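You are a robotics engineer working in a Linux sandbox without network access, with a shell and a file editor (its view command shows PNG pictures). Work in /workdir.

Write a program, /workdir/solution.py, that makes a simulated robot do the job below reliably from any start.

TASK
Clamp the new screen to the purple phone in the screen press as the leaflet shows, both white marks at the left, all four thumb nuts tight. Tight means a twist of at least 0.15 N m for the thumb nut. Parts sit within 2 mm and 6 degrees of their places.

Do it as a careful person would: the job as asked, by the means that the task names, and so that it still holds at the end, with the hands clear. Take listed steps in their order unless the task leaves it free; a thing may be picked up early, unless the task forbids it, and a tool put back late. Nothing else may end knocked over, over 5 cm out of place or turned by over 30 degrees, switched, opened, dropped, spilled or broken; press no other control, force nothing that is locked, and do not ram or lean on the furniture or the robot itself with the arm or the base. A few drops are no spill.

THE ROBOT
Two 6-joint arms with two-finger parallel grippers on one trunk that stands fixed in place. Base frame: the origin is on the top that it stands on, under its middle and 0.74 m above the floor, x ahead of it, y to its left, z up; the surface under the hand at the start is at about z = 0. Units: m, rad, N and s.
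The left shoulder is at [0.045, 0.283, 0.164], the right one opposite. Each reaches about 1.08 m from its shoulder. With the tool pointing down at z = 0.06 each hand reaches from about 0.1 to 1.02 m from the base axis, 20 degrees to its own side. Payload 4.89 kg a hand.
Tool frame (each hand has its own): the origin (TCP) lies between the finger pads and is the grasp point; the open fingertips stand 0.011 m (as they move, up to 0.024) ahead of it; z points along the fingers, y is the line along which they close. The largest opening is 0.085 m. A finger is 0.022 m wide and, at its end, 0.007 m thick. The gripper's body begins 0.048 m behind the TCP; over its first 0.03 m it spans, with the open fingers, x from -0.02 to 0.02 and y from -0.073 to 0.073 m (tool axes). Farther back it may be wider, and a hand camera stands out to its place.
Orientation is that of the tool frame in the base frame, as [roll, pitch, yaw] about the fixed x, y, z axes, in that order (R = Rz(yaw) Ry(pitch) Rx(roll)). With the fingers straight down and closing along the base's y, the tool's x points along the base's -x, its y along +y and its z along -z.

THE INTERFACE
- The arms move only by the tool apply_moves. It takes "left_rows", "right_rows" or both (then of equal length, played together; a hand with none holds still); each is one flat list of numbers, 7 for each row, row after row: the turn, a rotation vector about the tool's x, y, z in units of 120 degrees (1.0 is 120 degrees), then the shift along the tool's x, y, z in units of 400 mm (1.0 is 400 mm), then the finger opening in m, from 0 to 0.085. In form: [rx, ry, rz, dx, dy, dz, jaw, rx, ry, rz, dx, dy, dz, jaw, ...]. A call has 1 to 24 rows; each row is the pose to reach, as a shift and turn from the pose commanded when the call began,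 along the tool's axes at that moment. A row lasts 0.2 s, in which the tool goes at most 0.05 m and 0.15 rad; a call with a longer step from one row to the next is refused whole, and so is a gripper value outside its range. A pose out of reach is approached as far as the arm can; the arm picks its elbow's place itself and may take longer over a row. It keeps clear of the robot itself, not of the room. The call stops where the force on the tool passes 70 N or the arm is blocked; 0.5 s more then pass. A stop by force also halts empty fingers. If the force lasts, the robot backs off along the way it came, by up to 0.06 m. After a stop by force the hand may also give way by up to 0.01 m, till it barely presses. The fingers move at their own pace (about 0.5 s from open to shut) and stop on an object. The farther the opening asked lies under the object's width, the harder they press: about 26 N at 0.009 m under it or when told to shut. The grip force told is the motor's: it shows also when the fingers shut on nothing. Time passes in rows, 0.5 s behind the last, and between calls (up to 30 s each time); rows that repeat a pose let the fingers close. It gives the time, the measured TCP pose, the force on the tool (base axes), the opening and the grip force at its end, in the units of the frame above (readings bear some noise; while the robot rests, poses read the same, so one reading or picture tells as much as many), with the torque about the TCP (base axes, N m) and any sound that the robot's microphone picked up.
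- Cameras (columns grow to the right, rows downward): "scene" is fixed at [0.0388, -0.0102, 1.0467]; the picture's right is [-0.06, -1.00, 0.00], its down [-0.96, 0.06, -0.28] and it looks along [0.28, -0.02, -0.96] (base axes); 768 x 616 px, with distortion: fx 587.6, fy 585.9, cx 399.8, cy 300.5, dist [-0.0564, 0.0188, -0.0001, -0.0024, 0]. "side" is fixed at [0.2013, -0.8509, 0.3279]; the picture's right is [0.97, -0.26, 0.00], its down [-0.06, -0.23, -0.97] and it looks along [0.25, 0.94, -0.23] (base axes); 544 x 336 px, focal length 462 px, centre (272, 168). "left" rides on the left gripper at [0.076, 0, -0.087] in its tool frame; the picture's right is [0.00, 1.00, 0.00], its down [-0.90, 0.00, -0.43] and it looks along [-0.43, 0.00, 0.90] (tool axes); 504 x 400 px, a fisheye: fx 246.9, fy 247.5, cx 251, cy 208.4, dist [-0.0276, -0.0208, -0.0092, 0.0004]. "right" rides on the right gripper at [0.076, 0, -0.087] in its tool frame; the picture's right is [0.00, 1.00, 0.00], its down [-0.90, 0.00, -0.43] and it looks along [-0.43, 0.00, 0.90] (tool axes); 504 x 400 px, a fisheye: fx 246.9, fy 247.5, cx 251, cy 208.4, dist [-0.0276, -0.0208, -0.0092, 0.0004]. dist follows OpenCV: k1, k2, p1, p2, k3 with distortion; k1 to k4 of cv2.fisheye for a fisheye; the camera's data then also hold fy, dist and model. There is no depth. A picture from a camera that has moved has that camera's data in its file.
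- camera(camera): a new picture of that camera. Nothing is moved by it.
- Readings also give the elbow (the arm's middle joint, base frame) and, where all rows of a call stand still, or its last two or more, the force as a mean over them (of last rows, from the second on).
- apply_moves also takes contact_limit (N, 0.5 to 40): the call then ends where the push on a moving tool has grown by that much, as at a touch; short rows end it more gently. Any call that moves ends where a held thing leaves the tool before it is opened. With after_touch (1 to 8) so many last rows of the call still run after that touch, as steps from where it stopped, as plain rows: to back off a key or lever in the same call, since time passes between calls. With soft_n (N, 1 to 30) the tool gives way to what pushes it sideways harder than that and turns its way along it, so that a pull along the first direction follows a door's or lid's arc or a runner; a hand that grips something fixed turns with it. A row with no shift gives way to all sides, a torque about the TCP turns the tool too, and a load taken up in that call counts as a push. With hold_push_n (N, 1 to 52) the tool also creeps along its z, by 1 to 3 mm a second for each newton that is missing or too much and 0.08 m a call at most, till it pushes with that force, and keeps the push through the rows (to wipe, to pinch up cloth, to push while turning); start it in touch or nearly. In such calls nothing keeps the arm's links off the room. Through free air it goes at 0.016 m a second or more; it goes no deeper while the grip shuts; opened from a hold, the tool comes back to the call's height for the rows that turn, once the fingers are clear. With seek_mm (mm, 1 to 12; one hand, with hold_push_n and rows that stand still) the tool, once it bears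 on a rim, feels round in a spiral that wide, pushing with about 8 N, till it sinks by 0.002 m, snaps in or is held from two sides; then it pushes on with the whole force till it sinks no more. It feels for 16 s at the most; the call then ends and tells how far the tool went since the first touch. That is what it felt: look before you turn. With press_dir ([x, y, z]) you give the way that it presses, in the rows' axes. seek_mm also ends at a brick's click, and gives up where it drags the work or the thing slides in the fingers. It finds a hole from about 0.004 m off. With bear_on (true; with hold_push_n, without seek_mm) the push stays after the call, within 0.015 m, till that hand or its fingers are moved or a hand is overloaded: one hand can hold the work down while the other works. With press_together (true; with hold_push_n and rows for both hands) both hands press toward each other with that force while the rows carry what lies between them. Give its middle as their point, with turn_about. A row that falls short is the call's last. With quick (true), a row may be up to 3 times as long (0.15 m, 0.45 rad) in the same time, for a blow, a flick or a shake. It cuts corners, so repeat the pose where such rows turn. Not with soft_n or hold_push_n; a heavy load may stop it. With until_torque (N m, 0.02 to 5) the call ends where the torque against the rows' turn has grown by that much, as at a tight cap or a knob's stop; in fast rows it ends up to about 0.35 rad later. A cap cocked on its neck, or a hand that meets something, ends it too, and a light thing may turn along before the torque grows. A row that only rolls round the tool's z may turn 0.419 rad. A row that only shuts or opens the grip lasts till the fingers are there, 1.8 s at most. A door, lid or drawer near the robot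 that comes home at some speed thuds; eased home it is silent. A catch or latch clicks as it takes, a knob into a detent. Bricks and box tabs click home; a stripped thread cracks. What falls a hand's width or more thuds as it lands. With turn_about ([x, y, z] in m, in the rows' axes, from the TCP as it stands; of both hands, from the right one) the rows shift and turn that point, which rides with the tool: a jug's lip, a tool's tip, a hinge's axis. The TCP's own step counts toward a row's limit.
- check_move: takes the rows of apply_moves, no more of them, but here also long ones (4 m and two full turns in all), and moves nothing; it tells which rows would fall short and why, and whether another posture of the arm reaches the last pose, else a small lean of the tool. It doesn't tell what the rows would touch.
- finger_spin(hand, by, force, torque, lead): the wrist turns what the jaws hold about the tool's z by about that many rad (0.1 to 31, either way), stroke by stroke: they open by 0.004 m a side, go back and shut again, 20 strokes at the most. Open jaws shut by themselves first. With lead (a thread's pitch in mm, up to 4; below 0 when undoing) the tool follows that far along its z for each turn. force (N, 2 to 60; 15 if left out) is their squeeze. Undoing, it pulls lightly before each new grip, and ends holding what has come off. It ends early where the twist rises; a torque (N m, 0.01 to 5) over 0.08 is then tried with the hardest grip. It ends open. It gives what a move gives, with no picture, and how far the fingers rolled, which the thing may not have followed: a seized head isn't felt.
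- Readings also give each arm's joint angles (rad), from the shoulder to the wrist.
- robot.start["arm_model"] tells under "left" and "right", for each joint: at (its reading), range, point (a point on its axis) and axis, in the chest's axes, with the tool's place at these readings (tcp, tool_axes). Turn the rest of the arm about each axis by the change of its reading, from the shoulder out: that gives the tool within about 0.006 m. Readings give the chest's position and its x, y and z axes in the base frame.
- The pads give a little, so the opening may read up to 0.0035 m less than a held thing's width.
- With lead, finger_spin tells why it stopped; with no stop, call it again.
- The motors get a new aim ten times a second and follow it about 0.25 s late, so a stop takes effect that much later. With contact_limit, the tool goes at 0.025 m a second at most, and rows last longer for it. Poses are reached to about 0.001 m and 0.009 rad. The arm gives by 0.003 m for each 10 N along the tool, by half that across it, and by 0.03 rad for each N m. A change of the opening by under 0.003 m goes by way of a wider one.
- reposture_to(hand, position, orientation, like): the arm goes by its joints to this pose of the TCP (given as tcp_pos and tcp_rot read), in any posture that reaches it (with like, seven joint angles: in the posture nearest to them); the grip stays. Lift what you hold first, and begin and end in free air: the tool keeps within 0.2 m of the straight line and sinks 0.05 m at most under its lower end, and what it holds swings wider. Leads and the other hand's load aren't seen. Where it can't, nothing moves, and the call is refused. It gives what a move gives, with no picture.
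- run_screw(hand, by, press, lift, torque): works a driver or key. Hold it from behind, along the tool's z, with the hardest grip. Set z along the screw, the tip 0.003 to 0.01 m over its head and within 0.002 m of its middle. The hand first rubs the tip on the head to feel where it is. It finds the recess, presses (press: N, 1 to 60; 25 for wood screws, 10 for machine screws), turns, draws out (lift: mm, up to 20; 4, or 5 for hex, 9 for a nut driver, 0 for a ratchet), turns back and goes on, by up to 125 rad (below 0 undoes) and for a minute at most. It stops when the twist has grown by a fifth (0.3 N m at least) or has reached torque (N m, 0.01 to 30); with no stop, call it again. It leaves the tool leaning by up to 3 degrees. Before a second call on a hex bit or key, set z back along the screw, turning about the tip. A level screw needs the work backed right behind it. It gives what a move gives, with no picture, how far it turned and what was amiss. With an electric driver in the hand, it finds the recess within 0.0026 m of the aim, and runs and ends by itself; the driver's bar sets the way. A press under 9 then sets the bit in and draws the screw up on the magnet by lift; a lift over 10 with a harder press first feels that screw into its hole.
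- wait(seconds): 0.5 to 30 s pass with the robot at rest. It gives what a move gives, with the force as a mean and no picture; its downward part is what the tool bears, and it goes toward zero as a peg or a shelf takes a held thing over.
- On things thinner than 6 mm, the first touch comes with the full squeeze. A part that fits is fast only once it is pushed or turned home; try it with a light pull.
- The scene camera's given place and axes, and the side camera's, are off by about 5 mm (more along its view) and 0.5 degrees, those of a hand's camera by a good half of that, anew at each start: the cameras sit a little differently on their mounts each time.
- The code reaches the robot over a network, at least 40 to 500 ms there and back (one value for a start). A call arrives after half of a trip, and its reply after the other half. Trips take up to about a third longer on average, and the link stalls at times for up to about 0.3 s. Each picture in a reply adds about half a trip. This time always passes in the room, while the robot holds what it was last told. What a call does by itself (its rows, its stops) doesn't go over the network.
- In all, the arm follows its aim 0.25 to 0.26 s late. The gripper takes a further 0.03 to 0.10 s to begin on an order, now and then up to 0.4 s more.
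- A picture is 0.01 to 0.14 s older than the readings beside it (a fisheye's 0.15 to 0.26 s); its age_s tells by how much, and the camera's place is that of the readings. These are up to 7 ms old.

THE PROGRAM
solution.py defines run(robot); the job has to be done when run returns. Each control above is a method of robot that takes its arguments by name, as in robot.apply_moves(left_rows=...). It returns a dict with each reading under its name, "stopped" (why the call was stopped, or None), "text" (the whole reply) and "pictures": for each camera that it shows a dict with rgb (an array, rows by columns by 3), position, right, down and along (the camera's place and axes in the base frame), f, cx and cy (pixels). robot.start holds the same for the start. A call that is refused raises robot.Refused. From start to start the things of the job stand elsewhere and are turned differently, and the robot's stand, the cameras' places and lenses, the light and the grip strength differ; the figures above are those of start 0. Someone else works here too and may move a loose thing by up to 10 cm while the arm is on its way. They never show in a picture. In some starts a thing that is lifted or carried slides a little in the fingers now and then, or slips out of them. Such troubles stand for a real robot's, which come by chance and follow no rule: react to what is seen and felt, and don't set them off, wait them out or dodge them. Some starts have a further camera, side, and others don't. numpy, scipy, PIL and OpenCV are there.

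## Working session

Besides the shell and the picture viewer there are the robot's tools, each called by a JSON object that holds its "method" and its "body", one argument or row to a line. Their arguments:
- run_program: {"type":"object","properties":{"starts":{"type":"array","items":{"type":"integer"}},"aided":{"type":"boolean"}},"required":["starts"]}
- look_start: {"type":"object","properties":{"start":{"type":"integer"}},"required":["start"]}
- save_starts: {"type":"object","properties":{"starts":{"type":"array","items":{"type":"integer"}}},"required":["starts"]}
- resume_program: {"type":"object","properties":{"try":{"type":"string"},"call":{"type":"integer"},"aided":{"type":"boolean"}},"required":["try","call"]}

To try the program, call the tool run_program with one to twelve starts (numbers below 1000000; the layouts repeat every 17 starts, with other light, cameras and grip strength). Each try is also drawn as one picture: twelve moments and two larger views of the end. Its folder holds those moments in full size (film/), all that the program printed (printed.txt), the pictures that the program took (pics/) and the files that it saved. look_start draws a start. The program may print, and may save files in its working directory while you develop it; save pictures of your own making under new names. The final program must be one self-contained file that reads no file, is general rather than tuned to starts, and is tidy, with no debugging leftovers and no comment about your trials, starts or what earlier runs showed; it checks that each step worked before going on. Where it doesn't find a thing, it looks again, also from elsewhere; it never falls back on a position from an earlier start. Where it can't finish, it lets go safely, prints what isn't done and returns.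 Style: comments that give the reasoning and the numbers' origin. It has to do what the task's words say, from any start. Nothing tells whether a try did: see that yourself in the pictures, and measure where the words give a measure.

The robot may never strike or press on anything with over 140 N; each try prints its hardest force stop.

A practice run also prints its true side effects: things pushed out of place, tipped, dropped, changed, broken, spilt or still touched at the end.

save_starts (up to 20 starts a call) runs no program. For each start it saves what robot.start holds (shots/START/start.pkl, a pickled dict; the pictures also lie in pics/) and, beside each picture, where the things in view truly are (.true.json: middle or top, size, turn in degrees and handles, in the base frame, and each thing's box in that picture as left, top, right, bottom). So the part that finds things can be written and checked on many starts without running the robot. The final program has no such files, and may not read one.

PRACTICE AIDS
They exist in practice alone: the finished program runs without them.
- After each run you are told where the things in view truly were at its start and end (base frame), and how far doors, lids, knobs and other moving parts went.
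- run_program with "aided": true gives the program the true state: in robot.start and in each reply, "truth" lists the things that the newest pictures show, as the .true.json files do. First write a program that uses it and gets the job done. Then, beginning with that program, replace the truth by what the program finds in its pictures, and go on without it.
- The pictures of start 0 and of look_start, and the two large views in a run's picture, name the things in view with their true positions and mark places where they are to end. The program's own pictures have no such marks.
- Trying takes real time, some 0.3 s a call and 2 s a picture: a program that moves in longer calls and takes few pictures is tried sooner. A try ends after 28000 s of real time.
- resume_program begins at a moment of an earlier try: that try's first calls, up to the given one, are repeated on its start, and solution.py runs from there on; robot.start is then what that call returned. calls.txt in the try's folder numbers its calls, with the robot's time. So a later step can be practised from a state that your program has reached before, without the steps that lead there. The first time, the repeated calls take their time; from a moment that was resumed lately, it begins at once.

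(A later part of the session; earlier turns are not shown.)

```bash
cd /workdir && cat src/25_bench.py src/35_grips.py
```

```text
# --------------------------------------------------------------------------------------
# What is known of the bench
# --------------------------------------------------------------------------------------
class Trouble(Exception):
    """A step didn't work; the message says what was seen or felt."""


class Box:
    """A block given by its ranges of x, y and z in a frame."""

    def __init__(self, frame, xs, ys, zs):
        self.corners = frame.out(corners(xs, ys, zs))
        self.centre = Pose(self.corners.mean(0), frame.R)
        self.half = np.ptp([xs, ys, zs], axis=1) / 2
        self.top = self.corners[:, 2].max()

    @staticmethod
    def standing(frame, size):
        return Box(frame, (-size[0] / 2, size[0] / 2), (-size[1] / 2, size[1] / 2), (0, size[2]))

    def distance(self, points):
        over = np.abs(self.centre.into(points)) - self.half
        return np.linalg.norm(np.maximum(over, 0), axis=-1) + np.minimum(over.max(-1), 0)


class Part:
    def __init__(self, kind, pose, score=0.0, grain=np.inf):
        self.kind, self.pose, self.score = kind, pose, score
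        self.grain = grain                          # metres a pixel in the view that showed it
        self.examined = False                       # just seen from several sides
        self.askew = False                          # propped up, on its edge or upside down

    @property
    def box(self):
        return Box.standing(self.pose, SIZE[self.kind])


class Bench:
    def __init__(self, frame, leaflet):
        self.frame = frame
        self.furniture = [Box(frame, xs, ys, (0, height)) for xs, ys, height in FURNITURE.values()]
        # An unseen leaflet is given all the room behind the mats that it might take.
        half = LEAFLET_HALF if leaflet else 0.31
        sheet = (leaflet or frame.moved([0.18, 0, 0])) @ Pose([0, 0, 0], turn([0, np.arctan2(LEAFLET_DEPTH, LEAFLET_TOP), 0]))
        self.furniture.append(Box(sheet, (0, 0.12), (-half, half), (0, np.hypot(LEAFLET_DEPTH, LEAFLET_TOP))))
        self.mats = [Box.standing(frame.moved([0, y, 0]), SIZE['mat']) for y in (-MAT_OFFSET, MAT_OFFSET)]
        self.risers = frame.p + corners((-RISER_OFFSET, RISER_OFFSET), (-MAT_OFFSET, MAT_OFFSET), [0])
        self.mats += [Box.standing(Pose(spot), RISER) for spot in self.risers]
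        self.press = None
        self.loose = []                             # parts, in the base frame
        self.fitted = []                            # parts, in the press's frame

    def missing(self, kind):
        return COUNT[kind] - sum(part.kind == kind for part in self.fitted)

    def seats(self, kind):
        """The free places for a part of this kind, in the press's frame."""
        spots = STUDS if kind in RINGS else [(x, 0) for x, _ in STUDS[::2]] if kind == 'bar' else [(0, 0)]
        if kind == 'screen':                        # the recess of the phone as that lies
            spots = [self.fitted[0].pose.p[:2]]
        seats = [Pose.flat(x, y, SEAT[kind], np.pi / 2 * (kind == 'bar')) for x, y in spots]
        return [seat for seat in seats if all(part.kind != kind or part.pose.apart(seat) > 0.02 for part in self.fitted)]

    def press_boxes(self, studs=True):
        if self.press is None:
            return []
        (xo, yo), press = NEST_OUTER, self.press
        return ([Box.standing(press, SIZE['press'])]
                + [Box(press, (s * NEST_ARM_END, s * xo), (-yo, yo), (0, NEST_TOP)) for s in (1, -1)]
                + [Box.standing(press @ Pose.flat(x, y), (0.006, 0.006, STUD_TOP)) for x, y in STUDS if studs]
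                + [Part(part.kind, press @ part.pose).box for part in self.fitted])

    def low_things(self, but=None):
        return self.mats + self.press_boxes() + [part.box for part in self.loose if part is not but]

    def ground(self, point):
        """The height that a small part would lie on at this place."""
        under = [box.top for box in self.mats + self.press_boxes() if box.half[:2].min() > 0.02
                 and box.distance(np.r_[point[:2], box.centre.p[2]]) < 0]
        return max(under, default=0.0)

    def straddles(self, part):
        """Whether a small part may be tilted by a mat's edge under it."""
        rim = part.pose.out(outline(part.kind, 24)[:, :3] * [1, 1, 0])
        return part.kind not in SLABS and len({self.ground(point) for point in rim}) > 1

    def region(self, centre=None, radius=np.inf):
        """Ranges of x and y: the worktop, or its share round a centre."""
        centre = self.frame.p if centre is None else centre
        return [(max(low + origin, at - radius), min(high + origin, at + radius))
                for (low, high), origin, at in zip(WORKTOP, self.frame.p, centre)]

    def clutter_mask(self, view):
        return view.masked([box.corners for box in self.furniture[2:] if box.distance(view.pose.p) > 0.05])

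    def spot_press(self, view, centre=None, radius=np.inf, hidden=None):
        """(score, pose) of the press in this view, either way round, or None."""
        found = match(view, 'press', *self.region(centre, radius), 0.0, hidden, least=0.4)
        return found[0] if found else None

    def notice(self, view, centre=None, radius=np.inf):
        """Bring the list of loose parts up to date with a view. Where it shows the bench at
        least about as finely as earlier views did, its word counts."""
        xs, ys = self.region(centre, radius)
        if xs[0] >= xs[1] or ys[0] >= ys[1]:
            return
        hidden = self.clutter_mask(view)
        # The nest's black corners would pass for nuts, and fitted parts for loose ones.
        without_press = view.masked([box.corners for box in self.press_boxes()[1:]], hidden)
        grey = any(self.missing(kind) for kind in ('phone', 'screen', 'plate'))
        seen = []
        for kind in ['plate'] * grey + [kind for kind in ('pad', 'bar') + RINGS if self.missing(kind)]:
            for score, pose in match(view, kind, xs, ys, RISER[2] * (kind in SLABS), without_press):
                pose = view.lowered(pose, self.ground(pose.p), SIZE[kind][2])
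                name, pose = tell_slab(view, pose) if kind == 'plate' else (kind, pose)
                # Bare metal between the nest's corners looks a little like a grey slab.
                doubtful = kind == 'plate' and score < 0.72 and pose.apart(self.press) < 0.07
                if self.missing(name) and not doubtful:
                    seen.append(Part(name, pose, score, view.grain(pose.p)))
        for part in list(self.loose):
            x, y, _ = part.pose.p
            in_sight = view.shows(view.project(part.box.corners), without_press).mean() > 0.8
            renewed = any(new.pose.apart(part.pose) < 0.02 for new in seen)
            if (xs[0] < x < xs[1] and ys[0] < y < ys[1] and (in_sight or renewed)
                    and view.grain(part.pose.p) < max(1.3 * part.grain, 0.0013)):
                self.loose.remove(part)
        self.loose += [new for new in seen if all(new.pose.apart(old.pose) > 0.02 for old in self.loose)]
        # What is printed on a slab looks a little like a small part.
        slabs = [part for part in self.loose if part.kind in SLABS]
        self.loose = [part for part in self.loose if part.kind in SLABS or part.score > 0.75 or all(
            outside(*slab.pose.into(part.pose.p)[:2], slab.kind) > 0.003 for slab in slabs)]


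# --------------------------------------------------------------------------------------
# Choosing grips
# --------------------------------------------------------------------------------------
# Height of the shut fingertips over a part's underside: low enough to hold it well, high
# enough to clear what it is set on. The 2 mm screen is safe only with the tips a bit below it.
TIP_HEIGHT = {'phone': 0.0015, 'screen': -0.001, 'pad': 0.0, 'plate': 0.0015,
              'bar': 0.0025, 'buffer': 0.0025, 'nut': 0.003}
SPARE = 0.014                   # of opening: 7 mm on each side of a part
LEANS = (0.0, 0.3, -0.3, 0.55, -0.55, 0.8, -0.8)
# With the tips on the bench, the camera comes near it at the first lean, the wrist at the
# second, and a knuckle at this roll.
LEAN_RANGE, MOST_ROLL = (-0.8, 0.92), 0.75
# Places (x, y, and depth behind the tip) on a finger's pad by which an askew part may be held.
PAD_SPOTS = corners((0, -0.005, 0.005, -0.009, 0.009), [0], (0.007, 0.004, 0.0015))

# A way to take a part. `hold` is the tool's pose in the part's frame, `out` the direction from
# which the hand comes. A grip isn't direct where it can't bring the part to a seat, so that the
# part has to be set down and taken anew.
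Grip = namedtuple('Grip', 'cost arm hold out opening direct')
NO_GRIP = Grip(np.inf, None, None, None, None, False)


def opening_for(kind):
    return SIZE[kind][1] + SPARE


def span(kind, hold):
    """A part's size between the fingers: its width, or its height if held by its faces."""
    return SIZE[kind][2 if abs(hold.R[2, 1]) > 0.7 else 1]


def holds(kind, lean):
    """Holds of a part that lies flat, across its width. A leaning finger holds by its lower
    corner. A bar is light enough to be taken off its middle."""
    headings = np.arange(16) * np.pi / 8 if kind in RINGS else (0, np.pi)
    corner = [-0.007 * np.sign(lean), 0, tip_reach(SIZE[kind][1])]
    height = TIP_HEIGHT[kind] + 0.004 * abs(np.sin(lean))
    for heading, x in itertools.product(headings, (0, 0.025, -0.025) if kind == 'bar' else [0]):
        axes = tool_axes(heading, lean)
        yield Pose([x, 0, height] - axes @ corner, axes)


def askew_axes(part):
    """Tool axes whose closing line runs across a part's width or its faces, and is nearer to
    level than to upright."""
    _, across, up = part.pose.R.T
    lines = [across]
    if part.kind in RINGS:
        level = across if abs(up[2]) > 0.99 else np.cross(UP, up) / np.linalg.norm(np.cross(UP, up))
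        lines = [turn(up * k * np.pi / 8) @ level for k in range(8)]
    for line, sign, lean in itertools.product(lines + [up], (1, -1), (0, 0.35, -0.35, 0.7) + LEAN_RANGE):
        x, y, z = sign * line
        if abs(z) < 0.72:
            yield tool_axes(np.arctan2(x, -y), lean, -np.arcsin(z))


def righting(kind, up):
    """(tilt left over, lean, roll) of the tool's attitude that brings a held part nearest to
    upright; `up` is that part's z axis in the tool frame."""
    options = []
    for x, y, z in [up] if kind in MARKED + ('nut',) else [up, -up]:
        lean = np.clip(np.arctan2(x, -z), *LEAN_RANGE) * (abs(y) < 0.7)
        roll = np.clip(-np.arctan2(y, np.hypot(x, z)), -MOST_ROLL, MOST_ROLL)
        options.append((np.arccos(np.clip(tool_axes(0, lean, roll)[2] @ [x, y, z], -1, 1)), lean, roll))
    return min(options)


def alike(kind, pose):
    """The poses in which a part is as good as in this one."""
    count = 12 if kind in RINGS else 1 if kind in MARKED else 2
    return [pose @ Pose.flat(0, 0, 0, 2 * np.pi * k / count) for k in range(count)]


def steepest(axes):
    """The direction nearest to straight up in which open fingers slide off a part."""
    direction = UP - axes[2, 1] * axes[:, 1]
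    return direction / np.linalg.norm(direction)


def headroom(pose, load=None):
    """How far the tool is under the height at which it travels; a tilted load may hang low."""
    balls = carried(0.07, load)
    return max(TRAVEL - pose.p[2], FLOOR + 0.012 - (pose.out(balls[:, :3])[:, 2] - balls[:, 3]).min())


def way_up(pose, direction=UP, load=None):
    """Poses from this one along a direction up to the travelling height."""
    length = max(headroom(pose, load), 0.02) / direction[2]
    return [pose.moved(direction * length * share) for share in (0, 0.3, 0.65, 1)]


def all_round(pose):
    """A tool pose at other turns about its own axis, as when it spins a nut."""
    return [pose @ Pose.flat(0, 0, 0, angle) for angle in (-np.pi / 2, np.pi / 2, np.pi)]


def hand_gap(places, axes, opening, boxes):
    """For each place of the TCP, the least gap between the hand and these boxes."""
    hand = hand_balls(opening)
    balls = places[..., None, :] + hand[:, :3] @ axes.T
    near = [box for box in boxes if box.distance(places).min() < 0.17]
    return np.min([box.distance(balls) - hand[:, 3] for box in near] or [np.ones(balls.shape[:-1])], (0, -1))


class Chooser:
    """Picks the arm and the tool poses that leave the most room."""

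    def __init__(self, bench, planner):
        self.bench, self.planner = bench, planner
        self.failed = []                            # (arm, tool pose) of grips that didn't work

    def above(self, foot, but=None):
        """The low things that fingers could meet beside a part standing at this height."""
        return [box for box in self.bench.low_things(but) if box.top > foot + 0.0025]

    def failures(self, arm, pose):
        return sum(other is arm and tried.apart(pose) < 0.02 and np.linalg.norm(turn_of(tried.R.T @ pose.R)) < 0.5
                   for other, tried in self.failed)

    def pick_cost(self, arm, part, hold, low):
        pose, opening = part.pose @ hold, opening_for(part.kind)
        gap = hand_gap(pose.p, pose.R, opening, low)
        if part.examined and gap < -0.001:
            return np.inf
        return (self.planner.cost(arm, way_up(pose, -pose.R[:, 2]), opening, gap) + self.failures(arm, pose)
                + 20 * abs(hold.p[0]) * (part.kind == 'bar'))

    def place_cost(self, arm, load, pose, low):
        tool, opening = pose @ load.pose.inverse(), span(load.kind, load.pose.inverse()) + SPARE
        return self.planner.cost(arm, way_up(tool, UP, load), opening, hand_gap(tool.p, tool.R, opening, low), load)

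    def placing(self, arm, load, seats):
        """(cost, seat) of the best of these places for a held part."""
        options = [(np.inf, None)]
        for seat in seats:
            low = self.above(seat.p[2])
            options += [(self.place_cost(arm, load, pose, low), pose) for pose in alike(load.kind, seat)]
        return min(options, key=lambda option: option[0])

    def picking(self, part, seats, leans=LEANS):
        """The best grip of a part that lies flat."""
        best, low, level = NO_GRIP, self.above(part.pose.p[2], part), not self.bench.straddles(part)
        for lean, arm in itertools.product(leans, self.planner.arms):
            if abs(lean) > best.cost:
                break
            options = sorted(((self.pick_cost(arm, part, hold, low), hold) for hold in holds(part.kind, lean)),
                             key=lambda option: option[0])
            for cost, hold in options[:1 if part.kind in RINGS else None]:
                if cost < best.cost:
                    # A nut can only be spun upright, and a tilted part would jam on its stud.
                    square = level and (part.kind != 'nut' or lean == 0)
                    onward = self.placing(arm, Part(part.kind, hold.inverse()), seats)[0] if square else np.inf
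                    if cost + min(onward, 3) < best.cost:
                        out = -part.pose.R @ hold.R[:, 2]
                        best = Grip(cost + min(onward, 3), arm, hold, out, opening_for(part.kind), onward < 3)
        return best

    def rescuing(self, part):
        """The best grip of a part that lies askew or in a tight place: clear of all around it,
        well on the pads, near the part's middle, and leaning so that the wrist can right it."""
        kind, centre = part.kind, middle(part.kind, part.pose)
        things = self.bench.low_things(part) + [Box(self.bench.frame, (-1, 1), (-1, 1), (-1, 0))]
        itself = [part.box] * (kind not in RINGS)
        along = np.repeat([0] if kind in RINGS else np.linspace(-0.045, 0.045, 7), len(PAD_SPOTS))
        pads = np.resize(PAD_SPOTS, (len(along), 3))
        best = NO_GRIP
        for axes in askew_axes(part):
            size, out = span(kind, part.pose.inverse() @ Pose(centre.p, axes)), steepest(axes)
            tilt = righting(kind, axes.T @ centre.R[:, 2])[0]
            places = centre.out(np.outer(along, [1, 0, 0])) + (pads * [-1, 1, 1] - [0, 0, tip_reach(size)]) @ axes.T
            # A slab that is turned over ends on its far end, and must not fall against the hand.
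            wanted = -0.045 * np.sign(axes[:, 2] @ centre.R[:, 0]) * (kind in SLABS and tilt > 0.8)
            weakness = 60 * abs(pads[:, 0]) + 150 * (0.007 - pads[:, 2]) + (60 if wanted else 12) * abs(along - wanted)
            shut = hand_gap(places, axes, size, things)
            for spare in (SPARE, SPARE / 2):
                way = places + np.linspace(0, 0.045, 6)[:, None, None] * out
                gaps = np.minimum(hand_gap(way, axes, size + spare, things + itself).min(0), shut)
                # A part that is let go past the upright falls back as it was.
                costs = (weakness + 3 * tilt + 2 * (tilt > 1.5) + 50 * (SPARE - spare)
                         + np.where(gaps < -0.002, np.inf, 200 * np.maximum(0.002 - gaps, 0)))
                pose = Pose(places[costs.argmin()], axes)
                for arm in self.planner.arms if costs.min() < best.cost else ():
                    cost = costs.min() + self.failures(arm, pose) + self.planner.cost(arm, way_up(pose, out), size + spare)
                    if cost < best.cost:
                        best = Grip(cost, arm, part.pose.inverse() @ pose, out, size + spare, False)
        return best

    def dragging(self, part):
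        """(arm, tool pose, shift) for pulling a part that can't be gripped into the open, with the
        shut fingertips on its top; or None. Neither it nor the hand should meet anything."""
        (length, width, height), centre = SIZE[part.kind], middle(part.kind, part.pose)
        things = self.bench.low_things(part)
        body = corners(np.linspace(-0.5, 0.5, 9) * length, np.linspace(-0.45, 0.45, 4) * width, [0])
        body = centre.out(body[outside(body[:, 0], body[:, 1], part.kind) < 0])
        angles, shares = np.arange(16) * np.pi / 8, np.linspace(0, 1, 7)[:, None, None]
        shifts = np.vstack([np.c_[np.cos(angles), np.sin(angles), 0 * angles] * d for d in (0.03, 0.06, 0.09, 0.12)])
        ways = body[:, None, None] + shares * shifts
        rubbing = np.any([box.distance(ways) < 0 for box in things], 0).mean((0, 1))
        room = np.min([box.distance(ways[:, -1] * [1, 1, 0]) for box in things[2:] + self.bench.furniture], (0, 1))
        costs = 100 * rubbing + 150 * np.maximum(0.02 - room, 0) + 8 * np.linalg.norm(shifts, axis=1)
        rise = min(height / 2 / max(abs(centre.R[2, 2]), 1e-3), width / 2)
        touches = centre.out(np.outer((0, 0.25, -0.25), [length * (part.kind not in RINGS), 0, 0])) + rise * UP
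        best = (np.inf, None)
        for k, arm, heading, lean in itertools.product(np.argsort(costs)[:5], self.planner.arms,
                                                       np.arange(4) * np.pi / 2, (0, 0.35, -0.35)):
            axes = tool_axes(centre.yaw + heading, lean)
            places = touches - axes[:, 2] * tip_reach(0)
            gaps = hand_gap(places + shares * shifts[k], axes, 0.0, things).min(0)
            extra = costs[k] + 300 * np.maximum(-gaps, 0) + 10 * np.linalg.norm(touches - touches[0], axis=1)
            pose = Pose(places[extra.argmin()], axes)
            if extra.min() + abs(lean) < best[0]:
                cost = (extra.min() + self.failures(arm, pose)
                        + self.planner.cost(arm, [pose.moved(shifts[k])] + way_up(pose), 0.0))
                best = min(best, (cost, (arm, pose, shifts[k])), key=lambda option: option[0])
        return best[1]

    def resting_place(self, arm, seats):
        """(release, rest): the pose at which the arm lets its load go, as nearly upright as the
        wrist allows, and the one in which it should come to lie. From there some arm can take it
        upright to a seat. An upright slab goes on a free riser, anything else on a bare spot."""
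        bench, load, length = self.bench, arm.load, SIZE[arm.load.kind][0]
        tilt, lean, roll = righting(load.kind, load.pose.R[:, 2])
        hand = hand_balls(span(load.kind, load.pose.inverse()) + SPARE)
        xs, ys = bench.region()
        spots = corners(np.arange(xs[0] + 0.15, xs[1], 0.025), np.arange(*ys, 0.025), [0])
        room = np.min([box.distance(spots) for box in bench.low_things() + bench.furniture], 0)
        spots = spots[room > length / 2 + 0.025]
        order = np.linalg.norm(spots - bench.press.p, axis=1) + 0.5 * np.linalg.norm(spots - arm.tool.p, axis=1)
        # (spot, how much lower the ground is under the fingers, headings of the tool, extra cost)
        places = [(spot + RISER[2] * UP, RISER[2] - SIZE['mat'][2], (-np.pi / 2, np.pi / 2), 0.0)
                  for spot in sorted(bench.risers, key=lambda spot: np.linalg.norm(spot - arm.tool.p))
                  if load.kind in SLABS and tilt < 0.1 and all(part.box.distance(spot) > 0.035 for part in bench.loose)]
        places += [(spot, 0.0, np.arange(8) * np.pi / 4, 2.0 * bool(places)) for spot in spots[np.argsort(order)[:180:3]]]
        best = (np.inf, None, None)
        for spot, below, headings, extra in places:
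            if best[0] < extra + 1.5 + np.hypot(lean, roll):
                break
            options, low = [], self.above(spot[2])
            for heading in headings:
                axes = tool_axes(heading, lean, roll)
                held = Part(load.kind, Pose([0, 0, 0], axes) @ load.pose)
                lowest = min(held.box.corners[:, 2].min(), (hand[:, :3] @ axes[2] - hand[:, 3]).min() + below - 0.001)
                # Let go at a tilt, a long part comes down about its lower end.
                ends = held.box.centre.p - held.pose.R[:, 2] * length / 2 * np.tan(min(tilt, 1.6) / 2)
                release = held.pose.moved(spot - [*ends[:2], lowest])
                options.append((extra + self.place_cost(arm, load, release, low), release))
            cost, release = min(options, key=lambda option: option[0])
            if cost < best[0]:
                rest = Pose.flat(*spot, np.arctan2(-release.R[0, 1], release.R[1, 1]))
                onward = self.picking(Part(load.kind, rest), seats, [0.0])
                if onward.direct and cost + onward.cost < best[0]:
                    best = (cost + onward.cost, release, rest)
        return best[1:]

    def viewpoints(self, point, distance, arms):
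        """(cost, arm, tool pose) with the point that far along the tool's axis, best first."""
        options = []
        for arm, heading, lean in itertools.product(arms, np.arange(8) * np.pi / 4, (0.0, 0.35, -0.35, 0.7)):
            axes = tool_axes(heading, lean)
            pose = Pose(point - axes[:, 2] * distance / np.cos(lean), axes)
            options.append((self.planner.cost(arm, [pose], OPEN), arm, pose))
        return sorted((option for option in options if np.isfinite(option[0])), key=lambda option: option[0])

    def stations(self, spot, arm):
        """(cost, arm, tool pose) for views of a spot on the bench from up to three sides."""
        chosen = []
        for option in self.viewpoints(np.r_[spot[:2], 0.02], 0.10, [arm]):
            if len(chosen) < 3 and all(abs(wrap(option[2].yaw - pose.yaw)) > 1.3 for _, _, pose in chosen):
                chosen.append(option)
        return chosen
```

```bash
cd /workdir && cat src/37_sight.py
```

```text
# --------------------------------------------------------------------------------------
# Looking
# --------------------------------------------------------------------------------------
# How far a pose may differ from its guess (shifts, then turns, in the part's axes).
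HELD = (0.002, 0.0002, 0.0006, 0.005, 0.015, 0.004)     # the pads fix it across its width
SLID = (0.008, 0.0005, 0.004, 0.02, 0.2, 0.01)
SEATED = (0.002, 0.002, 0.0005, 1e-5, 1e-5, 0.005)
THREADED = (0.0007, 0.0007, 0.003, 1e-5, 1e-5, 1e-5)
PRESS_AT_REST = (0.0015, 0.0015, 1e-5, 1e-5, 1e-5, 0.012)
# Of its edges, over 0.6 agree where a part is, and under 0.35 where it isn't.
PRESENT = 0.5


def held_pose(view, kind, guess):
    """(pose, share) of a part in the fingers: near the guess, unless a pose farther off fits
    clearly better. A ring is too small to tell its tilt or its depth."""
    snug, loose = [spread[:2] + (0.0006, 1e-5, 1e-5, 1e-5) if kind in RINGS else spread for spread in (HELD, SLID)]
    near, far = measure([view], kind, guess, snug), measure([view], kind, guess, loose, reaches=(12, 8, 5, 3, 2, 2))
    return far if far[1] > near[1] + 0.15 else near


class Cameras:
    def __init__(self, robot, arms):
        self.robot, self.arms = robot, {arm.side: arm for arm in arms}
        self.names = [name for name in ('scene', 'left', 'right') if name in robot.start['pictures']]
        self.shifts = {}                            # corrections of the fixed camera's place
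        self.beige = {}

    def view(self, name, picture):
        """The picture with the robot's own body masked out."""
        arm = self.arms.get(name)
        view = View(picture, arm, arm and arm.tool)
        view.given = view.given.moved(self.shifts.get(name, 0))
        balls = [TRUNK]
        for other in self.arms.values():
            centres, radii = other.link.balls(other.config, hand_balls(other.gap))
            balls.append(np.c_[centres[0], radii][:Linkage.OUTER if other is arm else None])
        fingers = [arm.tool.out(solid) for solid in finger_solids(arm.gap)] if arm else []
        view.hidden = view.masked([ball[:3] + ball[3] * BALL_SKIN for ball in np.vstack(balls)] + fingers)
        self.beige[name] = view.balance(self.beige.get(name))
        return view

    def look(self, name):
        self.arms.get(name, self.arms['left']).rest()
        return self.view(name, self.robot.camera(camera=name)['pictures'][name])

    def find_bench(self, views):
        """The bench as placed by the mats, or None. A view may take one mat for the other, so
        the views vote; the hands' nearer cameras count most and set the fixed one right."""
        seen = [(name, score * (3 if view.arm else 1), pose) for name, view in views.items()
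                for score, pose in match(view, 'mats', (0.15, 0.5), (-0.45, 0.45), 0.0, least=0.3)]
        groups = [[other for other in seen if other[2].apart(one[2]) < 0.03] for one in seen]
        group = max(groups, key=lambda group: (len(group), sum(weight for _, weight, _ in group)), default=[])
        if len(group) < 2:
            return None
        centre = np.average([pose.p for _, _, pose in group], 0, [weight for _, weight, _ in group])
        for name, _, pose in group:
            if name not in self.arms:
                self.shifts[name] = centre - pose.p
                views[name].given = views[name].given.moved(centre - pose.p)
        return Bench(Pose(centre), find_leaflet(views.values(), Pose(centre)))


class Lookout:
    """Keeps what is known of the bench up to date, moving the hands' cameras as needed."""

    def __init__(self, cameras, chooser):
        self.cameras, self.chooser = cameras, chooser
        self.bench, self.planner = chooser.bench, chooser.planner
        self.label_known = False
        self.last_seen = {}                         # where to begin a search for each kind
        self.doubts = {}                            # kinds that may lie askew, with spots to examine

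    def spots(self, near):
        """A spot, then a dozen more that cover the worktop, the nearest first."""
        (x0, x1), (y0, y1) = self.bench.region()
        grid = corners(np.linspace(x0 + 0.15, x1 - 0.11, 3), np.linspace(y0 + 0.13, y1 - 0.13, 4), [0])
        return [near * [1, 1, 0], *grid[np.argsort(np.linalg.norm(grid - near, axis=1))]]

    def inwards(self, spot):
        """Where to stand for a spot: over it, else ever nearer to the mats."""
        return [spot + share * (self.bench.frame.p - spot) for share in (0, 0.15, 0.3, 0.6)]

    def sweep(self, near):
        """Yields ever more views of the worktop: the fixed camera's, now that the arms stand
        elsewhere, then the hands' from 0.3 m up or more, beginning round the point `near`."""
        yield self.cameras.look('scene'), None
        for spot in self.spots(near):
            options = (self.chooser.viewpoints(stand, height, self.planner.arms)
                       for stand in self.inwards(spot) for height in (0.22, 0.32))
            for _, arm, pose in next(filter(None, options), [])[:1]:
                self.planner.travel(arm, pose)
                yield self.cameras.look(arm.side), spot

    def circle(self, stations):
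        views = []
        for _, arm, pose in stations:
            arm.opening = OPEN
            self.planner.travel(arm, pose)
            views.append(self.cameras.look(arm.side))
        return views

    def surround(self, spot):
        """Close views of a spot from at least two sides, if there are such."""
        for stand in self.inwards(spot * [1, 1, 0]):
            stations = min((self.chooser.stations(stand, arm) for arm in self.planner.arms),
                           key=lambda chosen: sum(cost - 3 for cost, _, _ in chosen))
            if len(stations) > 1:
                return self.circle(stations)
        return []

    # ---- the press ----
    def find_press(self, views):
        """The press's rough pose from these views, else from further ones."""
        found = [self.bench.spot_press(view, hidden=self.bench.clutter_mask(view)) for view in views]
        further = (self.bench.spot_press(view) for view, _ in self.sweep(self.bench.frame.p))
        best = max(filter(None, found), key=lambda one: one[0], default=None) or next(filter(None, further), None)
        if best is None:
            raise Trouble("the press can't be found")
        self.bench.press = best[1]

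    def press_near(self, view, hidden=None):
        """The press's rough pose, if its shape shows within 0.13 m of its last place."""
        last = self.bench.press
        found = self.bench.spot_press(view, last.p, 0.13, hidden)
        return found and Pose.flat(*found[1].p, last.yaw + wrap(found[1].yaw - last.yaw, np.pi))

    def track_press(self, view, load=None):
        """Measure the press anew. It stands loose, so where its edges aren't near their last
        place, its shape is sought farther off."""
        bench, last = self.bench, self.bench.press
        kind = 'filled press' if bench.fitted else 'press'
        covers = [Part(part.kind, last @ part.pose) for part in bench.fitted if part.kind not in SLABS]
        covers += [Part(load.kind, view.tool @ load.pose)] if load else []
        hidden = view.masked([Box.standing(part.pose, np.add(SIZE[part.kind], [0.004, 0.004, 0])).corners
                              for part in covers])
        pose, share = measure([view], kind, last, PRESS_AT_REST, hidden)
        guess = self.press_near(view, hidden) if share < 0.6 else None
        if guess:
            pose, share = max((pose, share), measure([view], kind, guess, LYING, hidden), key=lambda fit: fit[1])
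        if share < 0.45:
            raise Trouble("the press doesn't show where it was")
        bench.press = pose

    def calibrate(self, arm):
        """View the empty press from three sides. That sets the arm's camera right, and the first
        time it also tells on which side the press's label is."""
        views = self.circle(self.chooser.stations(self.bench.press.p, arm))
        if len(views) < 2:                          # this arm can only fetch parts for the other
            return
        for view in views:
            self.bench.press = self.press_near(view) or self.bench.press
        press, share = calibrate(arm, views, self.bench.press)
        if share < 0.5:
            raise Trouble(f"the {arm.side} camera's views of the press don't agree")
        contrast = 1.0 if self.label_known else sum(label_contrast(view, press) for view in views)
        if abs(contrast) < 0.05:
            raise Trouble("the press's label doesn't show")
        self.bench.press, self.label_known = press if contrast > 0 else press @ HALF_TURN, True
        for view in views:
            self.bench.notice(view, press.p, 0.17)

    # ---- loose parts ----
    def sightings(self, kind, near):
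        """Yields the loose parts of this kind, the best seen first, then those that further
        views show."""
        views, told = self.sweep(near), []
        while True:
            parts = [part for part in self.bench.loose
                     if part.kind == kind and all(part.pose.apart(pose) > 0.03 for pose in told)]
            if parts:
                best = max(parts, key=lambda part: part.score)
                told.append(best.pose)
                yield best
                continue
            view, spot = next(views, (None, None))
            if view is None:
                return
            self.bench.notice(view, spot, np.inf if spot is None else 0.26)

    def doubt(self, kind, spot):
        """Note a spot near which a part may lie askew. From then on, one look from above isn't
        trusted for any part of that kind."""
        self.doubts.setdefault(kind, []).append(spot)

    def candidate(self, kind):
        """The loose part of this kind to take next; it is searched for if none is known."""
        near = self.last_seen.get(kind, self.bench.press.p)
        parts = self.sightings(kind, near)
        if kind in self.doubts:
            leads = self.doubts[kind]
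            spots = itertools.chain((leads.pop() for _ in range(len(leads))), (part.pose.p for part in parts),
                                    self.spots(self.bench.press.p))
            parts = (self.examine(kind, spot) for spot in spots)
        part = next(filter(None, parts), None)
        if part is None:
            self.doubt(kind, near)
            raise Trouble(f"a {kind} can't be found")
        return part

    def locate(self, arm, part):
        """Measure a part from close by. It may have been moved by 0.1 m since it was seen."""
        view, kind = self.cameras.look(arm.side), part.kind
        self.bench.notice(view, part.pose.p, 0.13)
        near = [other for other in self.bench.loose if other.kind == kind and other.pose.apart(part.pose) < 0.18]
        found = min(near, key=lambda other: other.pose.apart(part.pose), default=None)
        if found is None:
            raise Trouble(f'the {kind} is no longer where it was seen')
        found.pose, share = measure([view], kind, found.pose)
        if kind in MARKED:
            found.pose, share = marked_way(kind, [view], found.pose)
        if share < PRESENT and found.pose.apart(part.pose) < 0.03:
            self.doubt(kind, found.pose.p)
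            raise Trouble(f"the {kind}'s edges aren't those of one that lies flat")
        return found

    def recognise(self, kind, views, spot):
        """The loose parts of this kind that the views show near a spot, however they lie. A real
        one scores 1.3 or more unless it is half hidden; each grip that failed on it counts against it."""
        bench, parts = self.bench, []
        for view in views:                          # the leaflet has pictures of all the parts
            view.hidden = bench.clutter_mask(view)
        for fit, rough in search(kind, views, spot, 0.16)[:COUNT[kind] + 3]:
            # No small part lies inside the nest's black walls, the stack or another part.
            solids = [part.box for part in parts] + bench.press_boxes(studs=False) * (kind not in SLABS)
            centre = middle(kind, rough)
            if fit < (0.38 if kind in SLABS else 0.52) or any(box.distance(centre.p) < 0 for box in solids):
                continue
            ground = max(bench.ground(centre.out([x * SIZE[kind][0], 0, 0])) for x in (-0.3, 0, 0.3))
            pose, share, steady = pin_down(kind, views, rough, ground)
            if kind in MARKED and steady:
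                marked, mark_share = marked_way(kind, views, pose)
                pose = marked if mark_share > 0.35 else flipped(kind, pose)
            centre = middle(kind, pose)
            misses = sum(tried.apart(centre) < 0.02 for _, tried in self.chooser.failed)
            part = Part(kind, pose, fit + share - 0.1 * misses, 0.0)
            part.askew = not steady or pose.R[2, 2] < 0.99
            if share > 0.45 and part.score > 1.1 and all(box.distance(centre.p) > SIZE[kind][2] / 2 - 0.003 for box in solids):
                parts.append(part)
        return parts

    def examine(self, kind, spot):
        """Look all round a spot for parts of this kind. Gives the one to take first: of those
        well seen an askew one, or the nearest. One far off is looked at again from close by."""
        bench, found = self.bench, []
        for _ in range(2):
            views, centre = self.surround(spot), Pose(spot)
            if not views:
                break
            for view in views if centre.apart(bench.press) < 0.16 else ():
                with suppress(Trouble):             # what fell may have moved the press, or hide it
                    self.track_press(view)
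            for seat in bench.seats(kind) if centre.apart(bench.press) < 0.12 else ():
                seen, share = self.seated(views, Part(kind, seat))
                if share > 0.6 and seen.apart(seat) < 0.003:
                    bench.fitted.append(Part(kind, seat))
                    raise Trouble(f'the {kind} is in its place after all')
            found = sorted(self.recognise(kind, views, spot),
                           key=lambda part: (part.score < 1.3, not part.askew, part.pose.apart(centre)))
            bench.loose = found + [old for old in bench.loose if (old.kind != kind or old.pose.apart(centre) > 0.1)
                                   and all(old.pose.apart(new.pose) > 0.015 for new in found)]
            if not found or found[0].pose.apart(centre) < 0.06:
                break
            spot = found[0].pose.p
        for part in found[:1]:
            part.examined = True
            return part
        return None

    # ---- parts in the hand and in the press ----
    def note_load(self, arm):
        """See how the part looks in the fingers before it is lifted. This close, the camera is
        off by a millimetre, so later pictures count only by how they differ from this one."""
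        pose, share = held_pose(self.cameras.look(arm.side), arm.load.kind, arm.tool @ arm.load.pose)
        arm.load_seen = arm.tool.inverse() @ pose if share > 0.4 else arm.load.pose
        if np.linalg.norm(arm.load_seen.p - arm.load.pose.p) > 0.003:   # the fingers pushed it
            arm.load.pose = arm.load_seen

    def check_load(self, arm):
        """Measure whether the part has slid in the fingers, and the press under it."""
        view = self.cameras.look(arm.side)
        pose, share = held_pose(view, arm.load.kind, arm.tool @ arm.load_seen)
        seen = arm.tool.inverse() @ pose
        slide = arm.load_seen.inverse() @ seen
        if share > 0.4 and (np.linalg.norm(slide.p) > 0.0008 or np.linalg.norm(turn_of(slide.R)) > 0.025):
            arm.load.pose, arm.load_seen = arm.load.pose @ slide, seen
        self.track_press(view, arm.load)

    def seated(self, views, part):
        """(pose in the press's frame, share) of a part in its seat. A seated screen's edges can't
        be told from the phone's rim. Its mark can be measured, but the phone has one in the same
        place, so it counts only where the rest of the phone's print is covered."""
        guess, spread = self.bench.press @ part.pose, SEATED
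        if part.kind == 'nut':                      # it may be anywhere along its 5.4 mm of thread
            guess, spread = guess.moved(0.002 * UP), THREADED
        model = 'screen mark' if part.kind == 'screen' else part.kind
        pose, share = measure(views, model, guess, spread, reaches=(5, 3, 2, 2))
        if part.kind == 'screen' and (share < 0.65 or self.seated(views, self.bench.fitted[0])[1] > PRESENT):
            share = 0.0
        return self.bench.press.inverse() @ pose, share

    def verify(self, arm, part):
        """See that a part which was felt to go home is there now that the hand has left it.
        Gives where it is; one that doesn't show counts as loose again."""
        view = self.cameras.look(arm.side)
        self.track_press(view)
        seen, share = self.seated([view], part)
        if share < PRESENT:
            self.bench.fitted.remove(part)
            self.doubt(part.kind, self.bench.press.out(part.pose.p))
            raise Trouble(f"the {part.kind} doesn't show in its place")
        if part.kind == 'phone' and seen.apart(part.pose) < 0.0015:
            part.pose = Pose.flat(*np.clip(seen.p[:2], -0.0005, 0.0005), SEAT['phone'])
        return seen
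```

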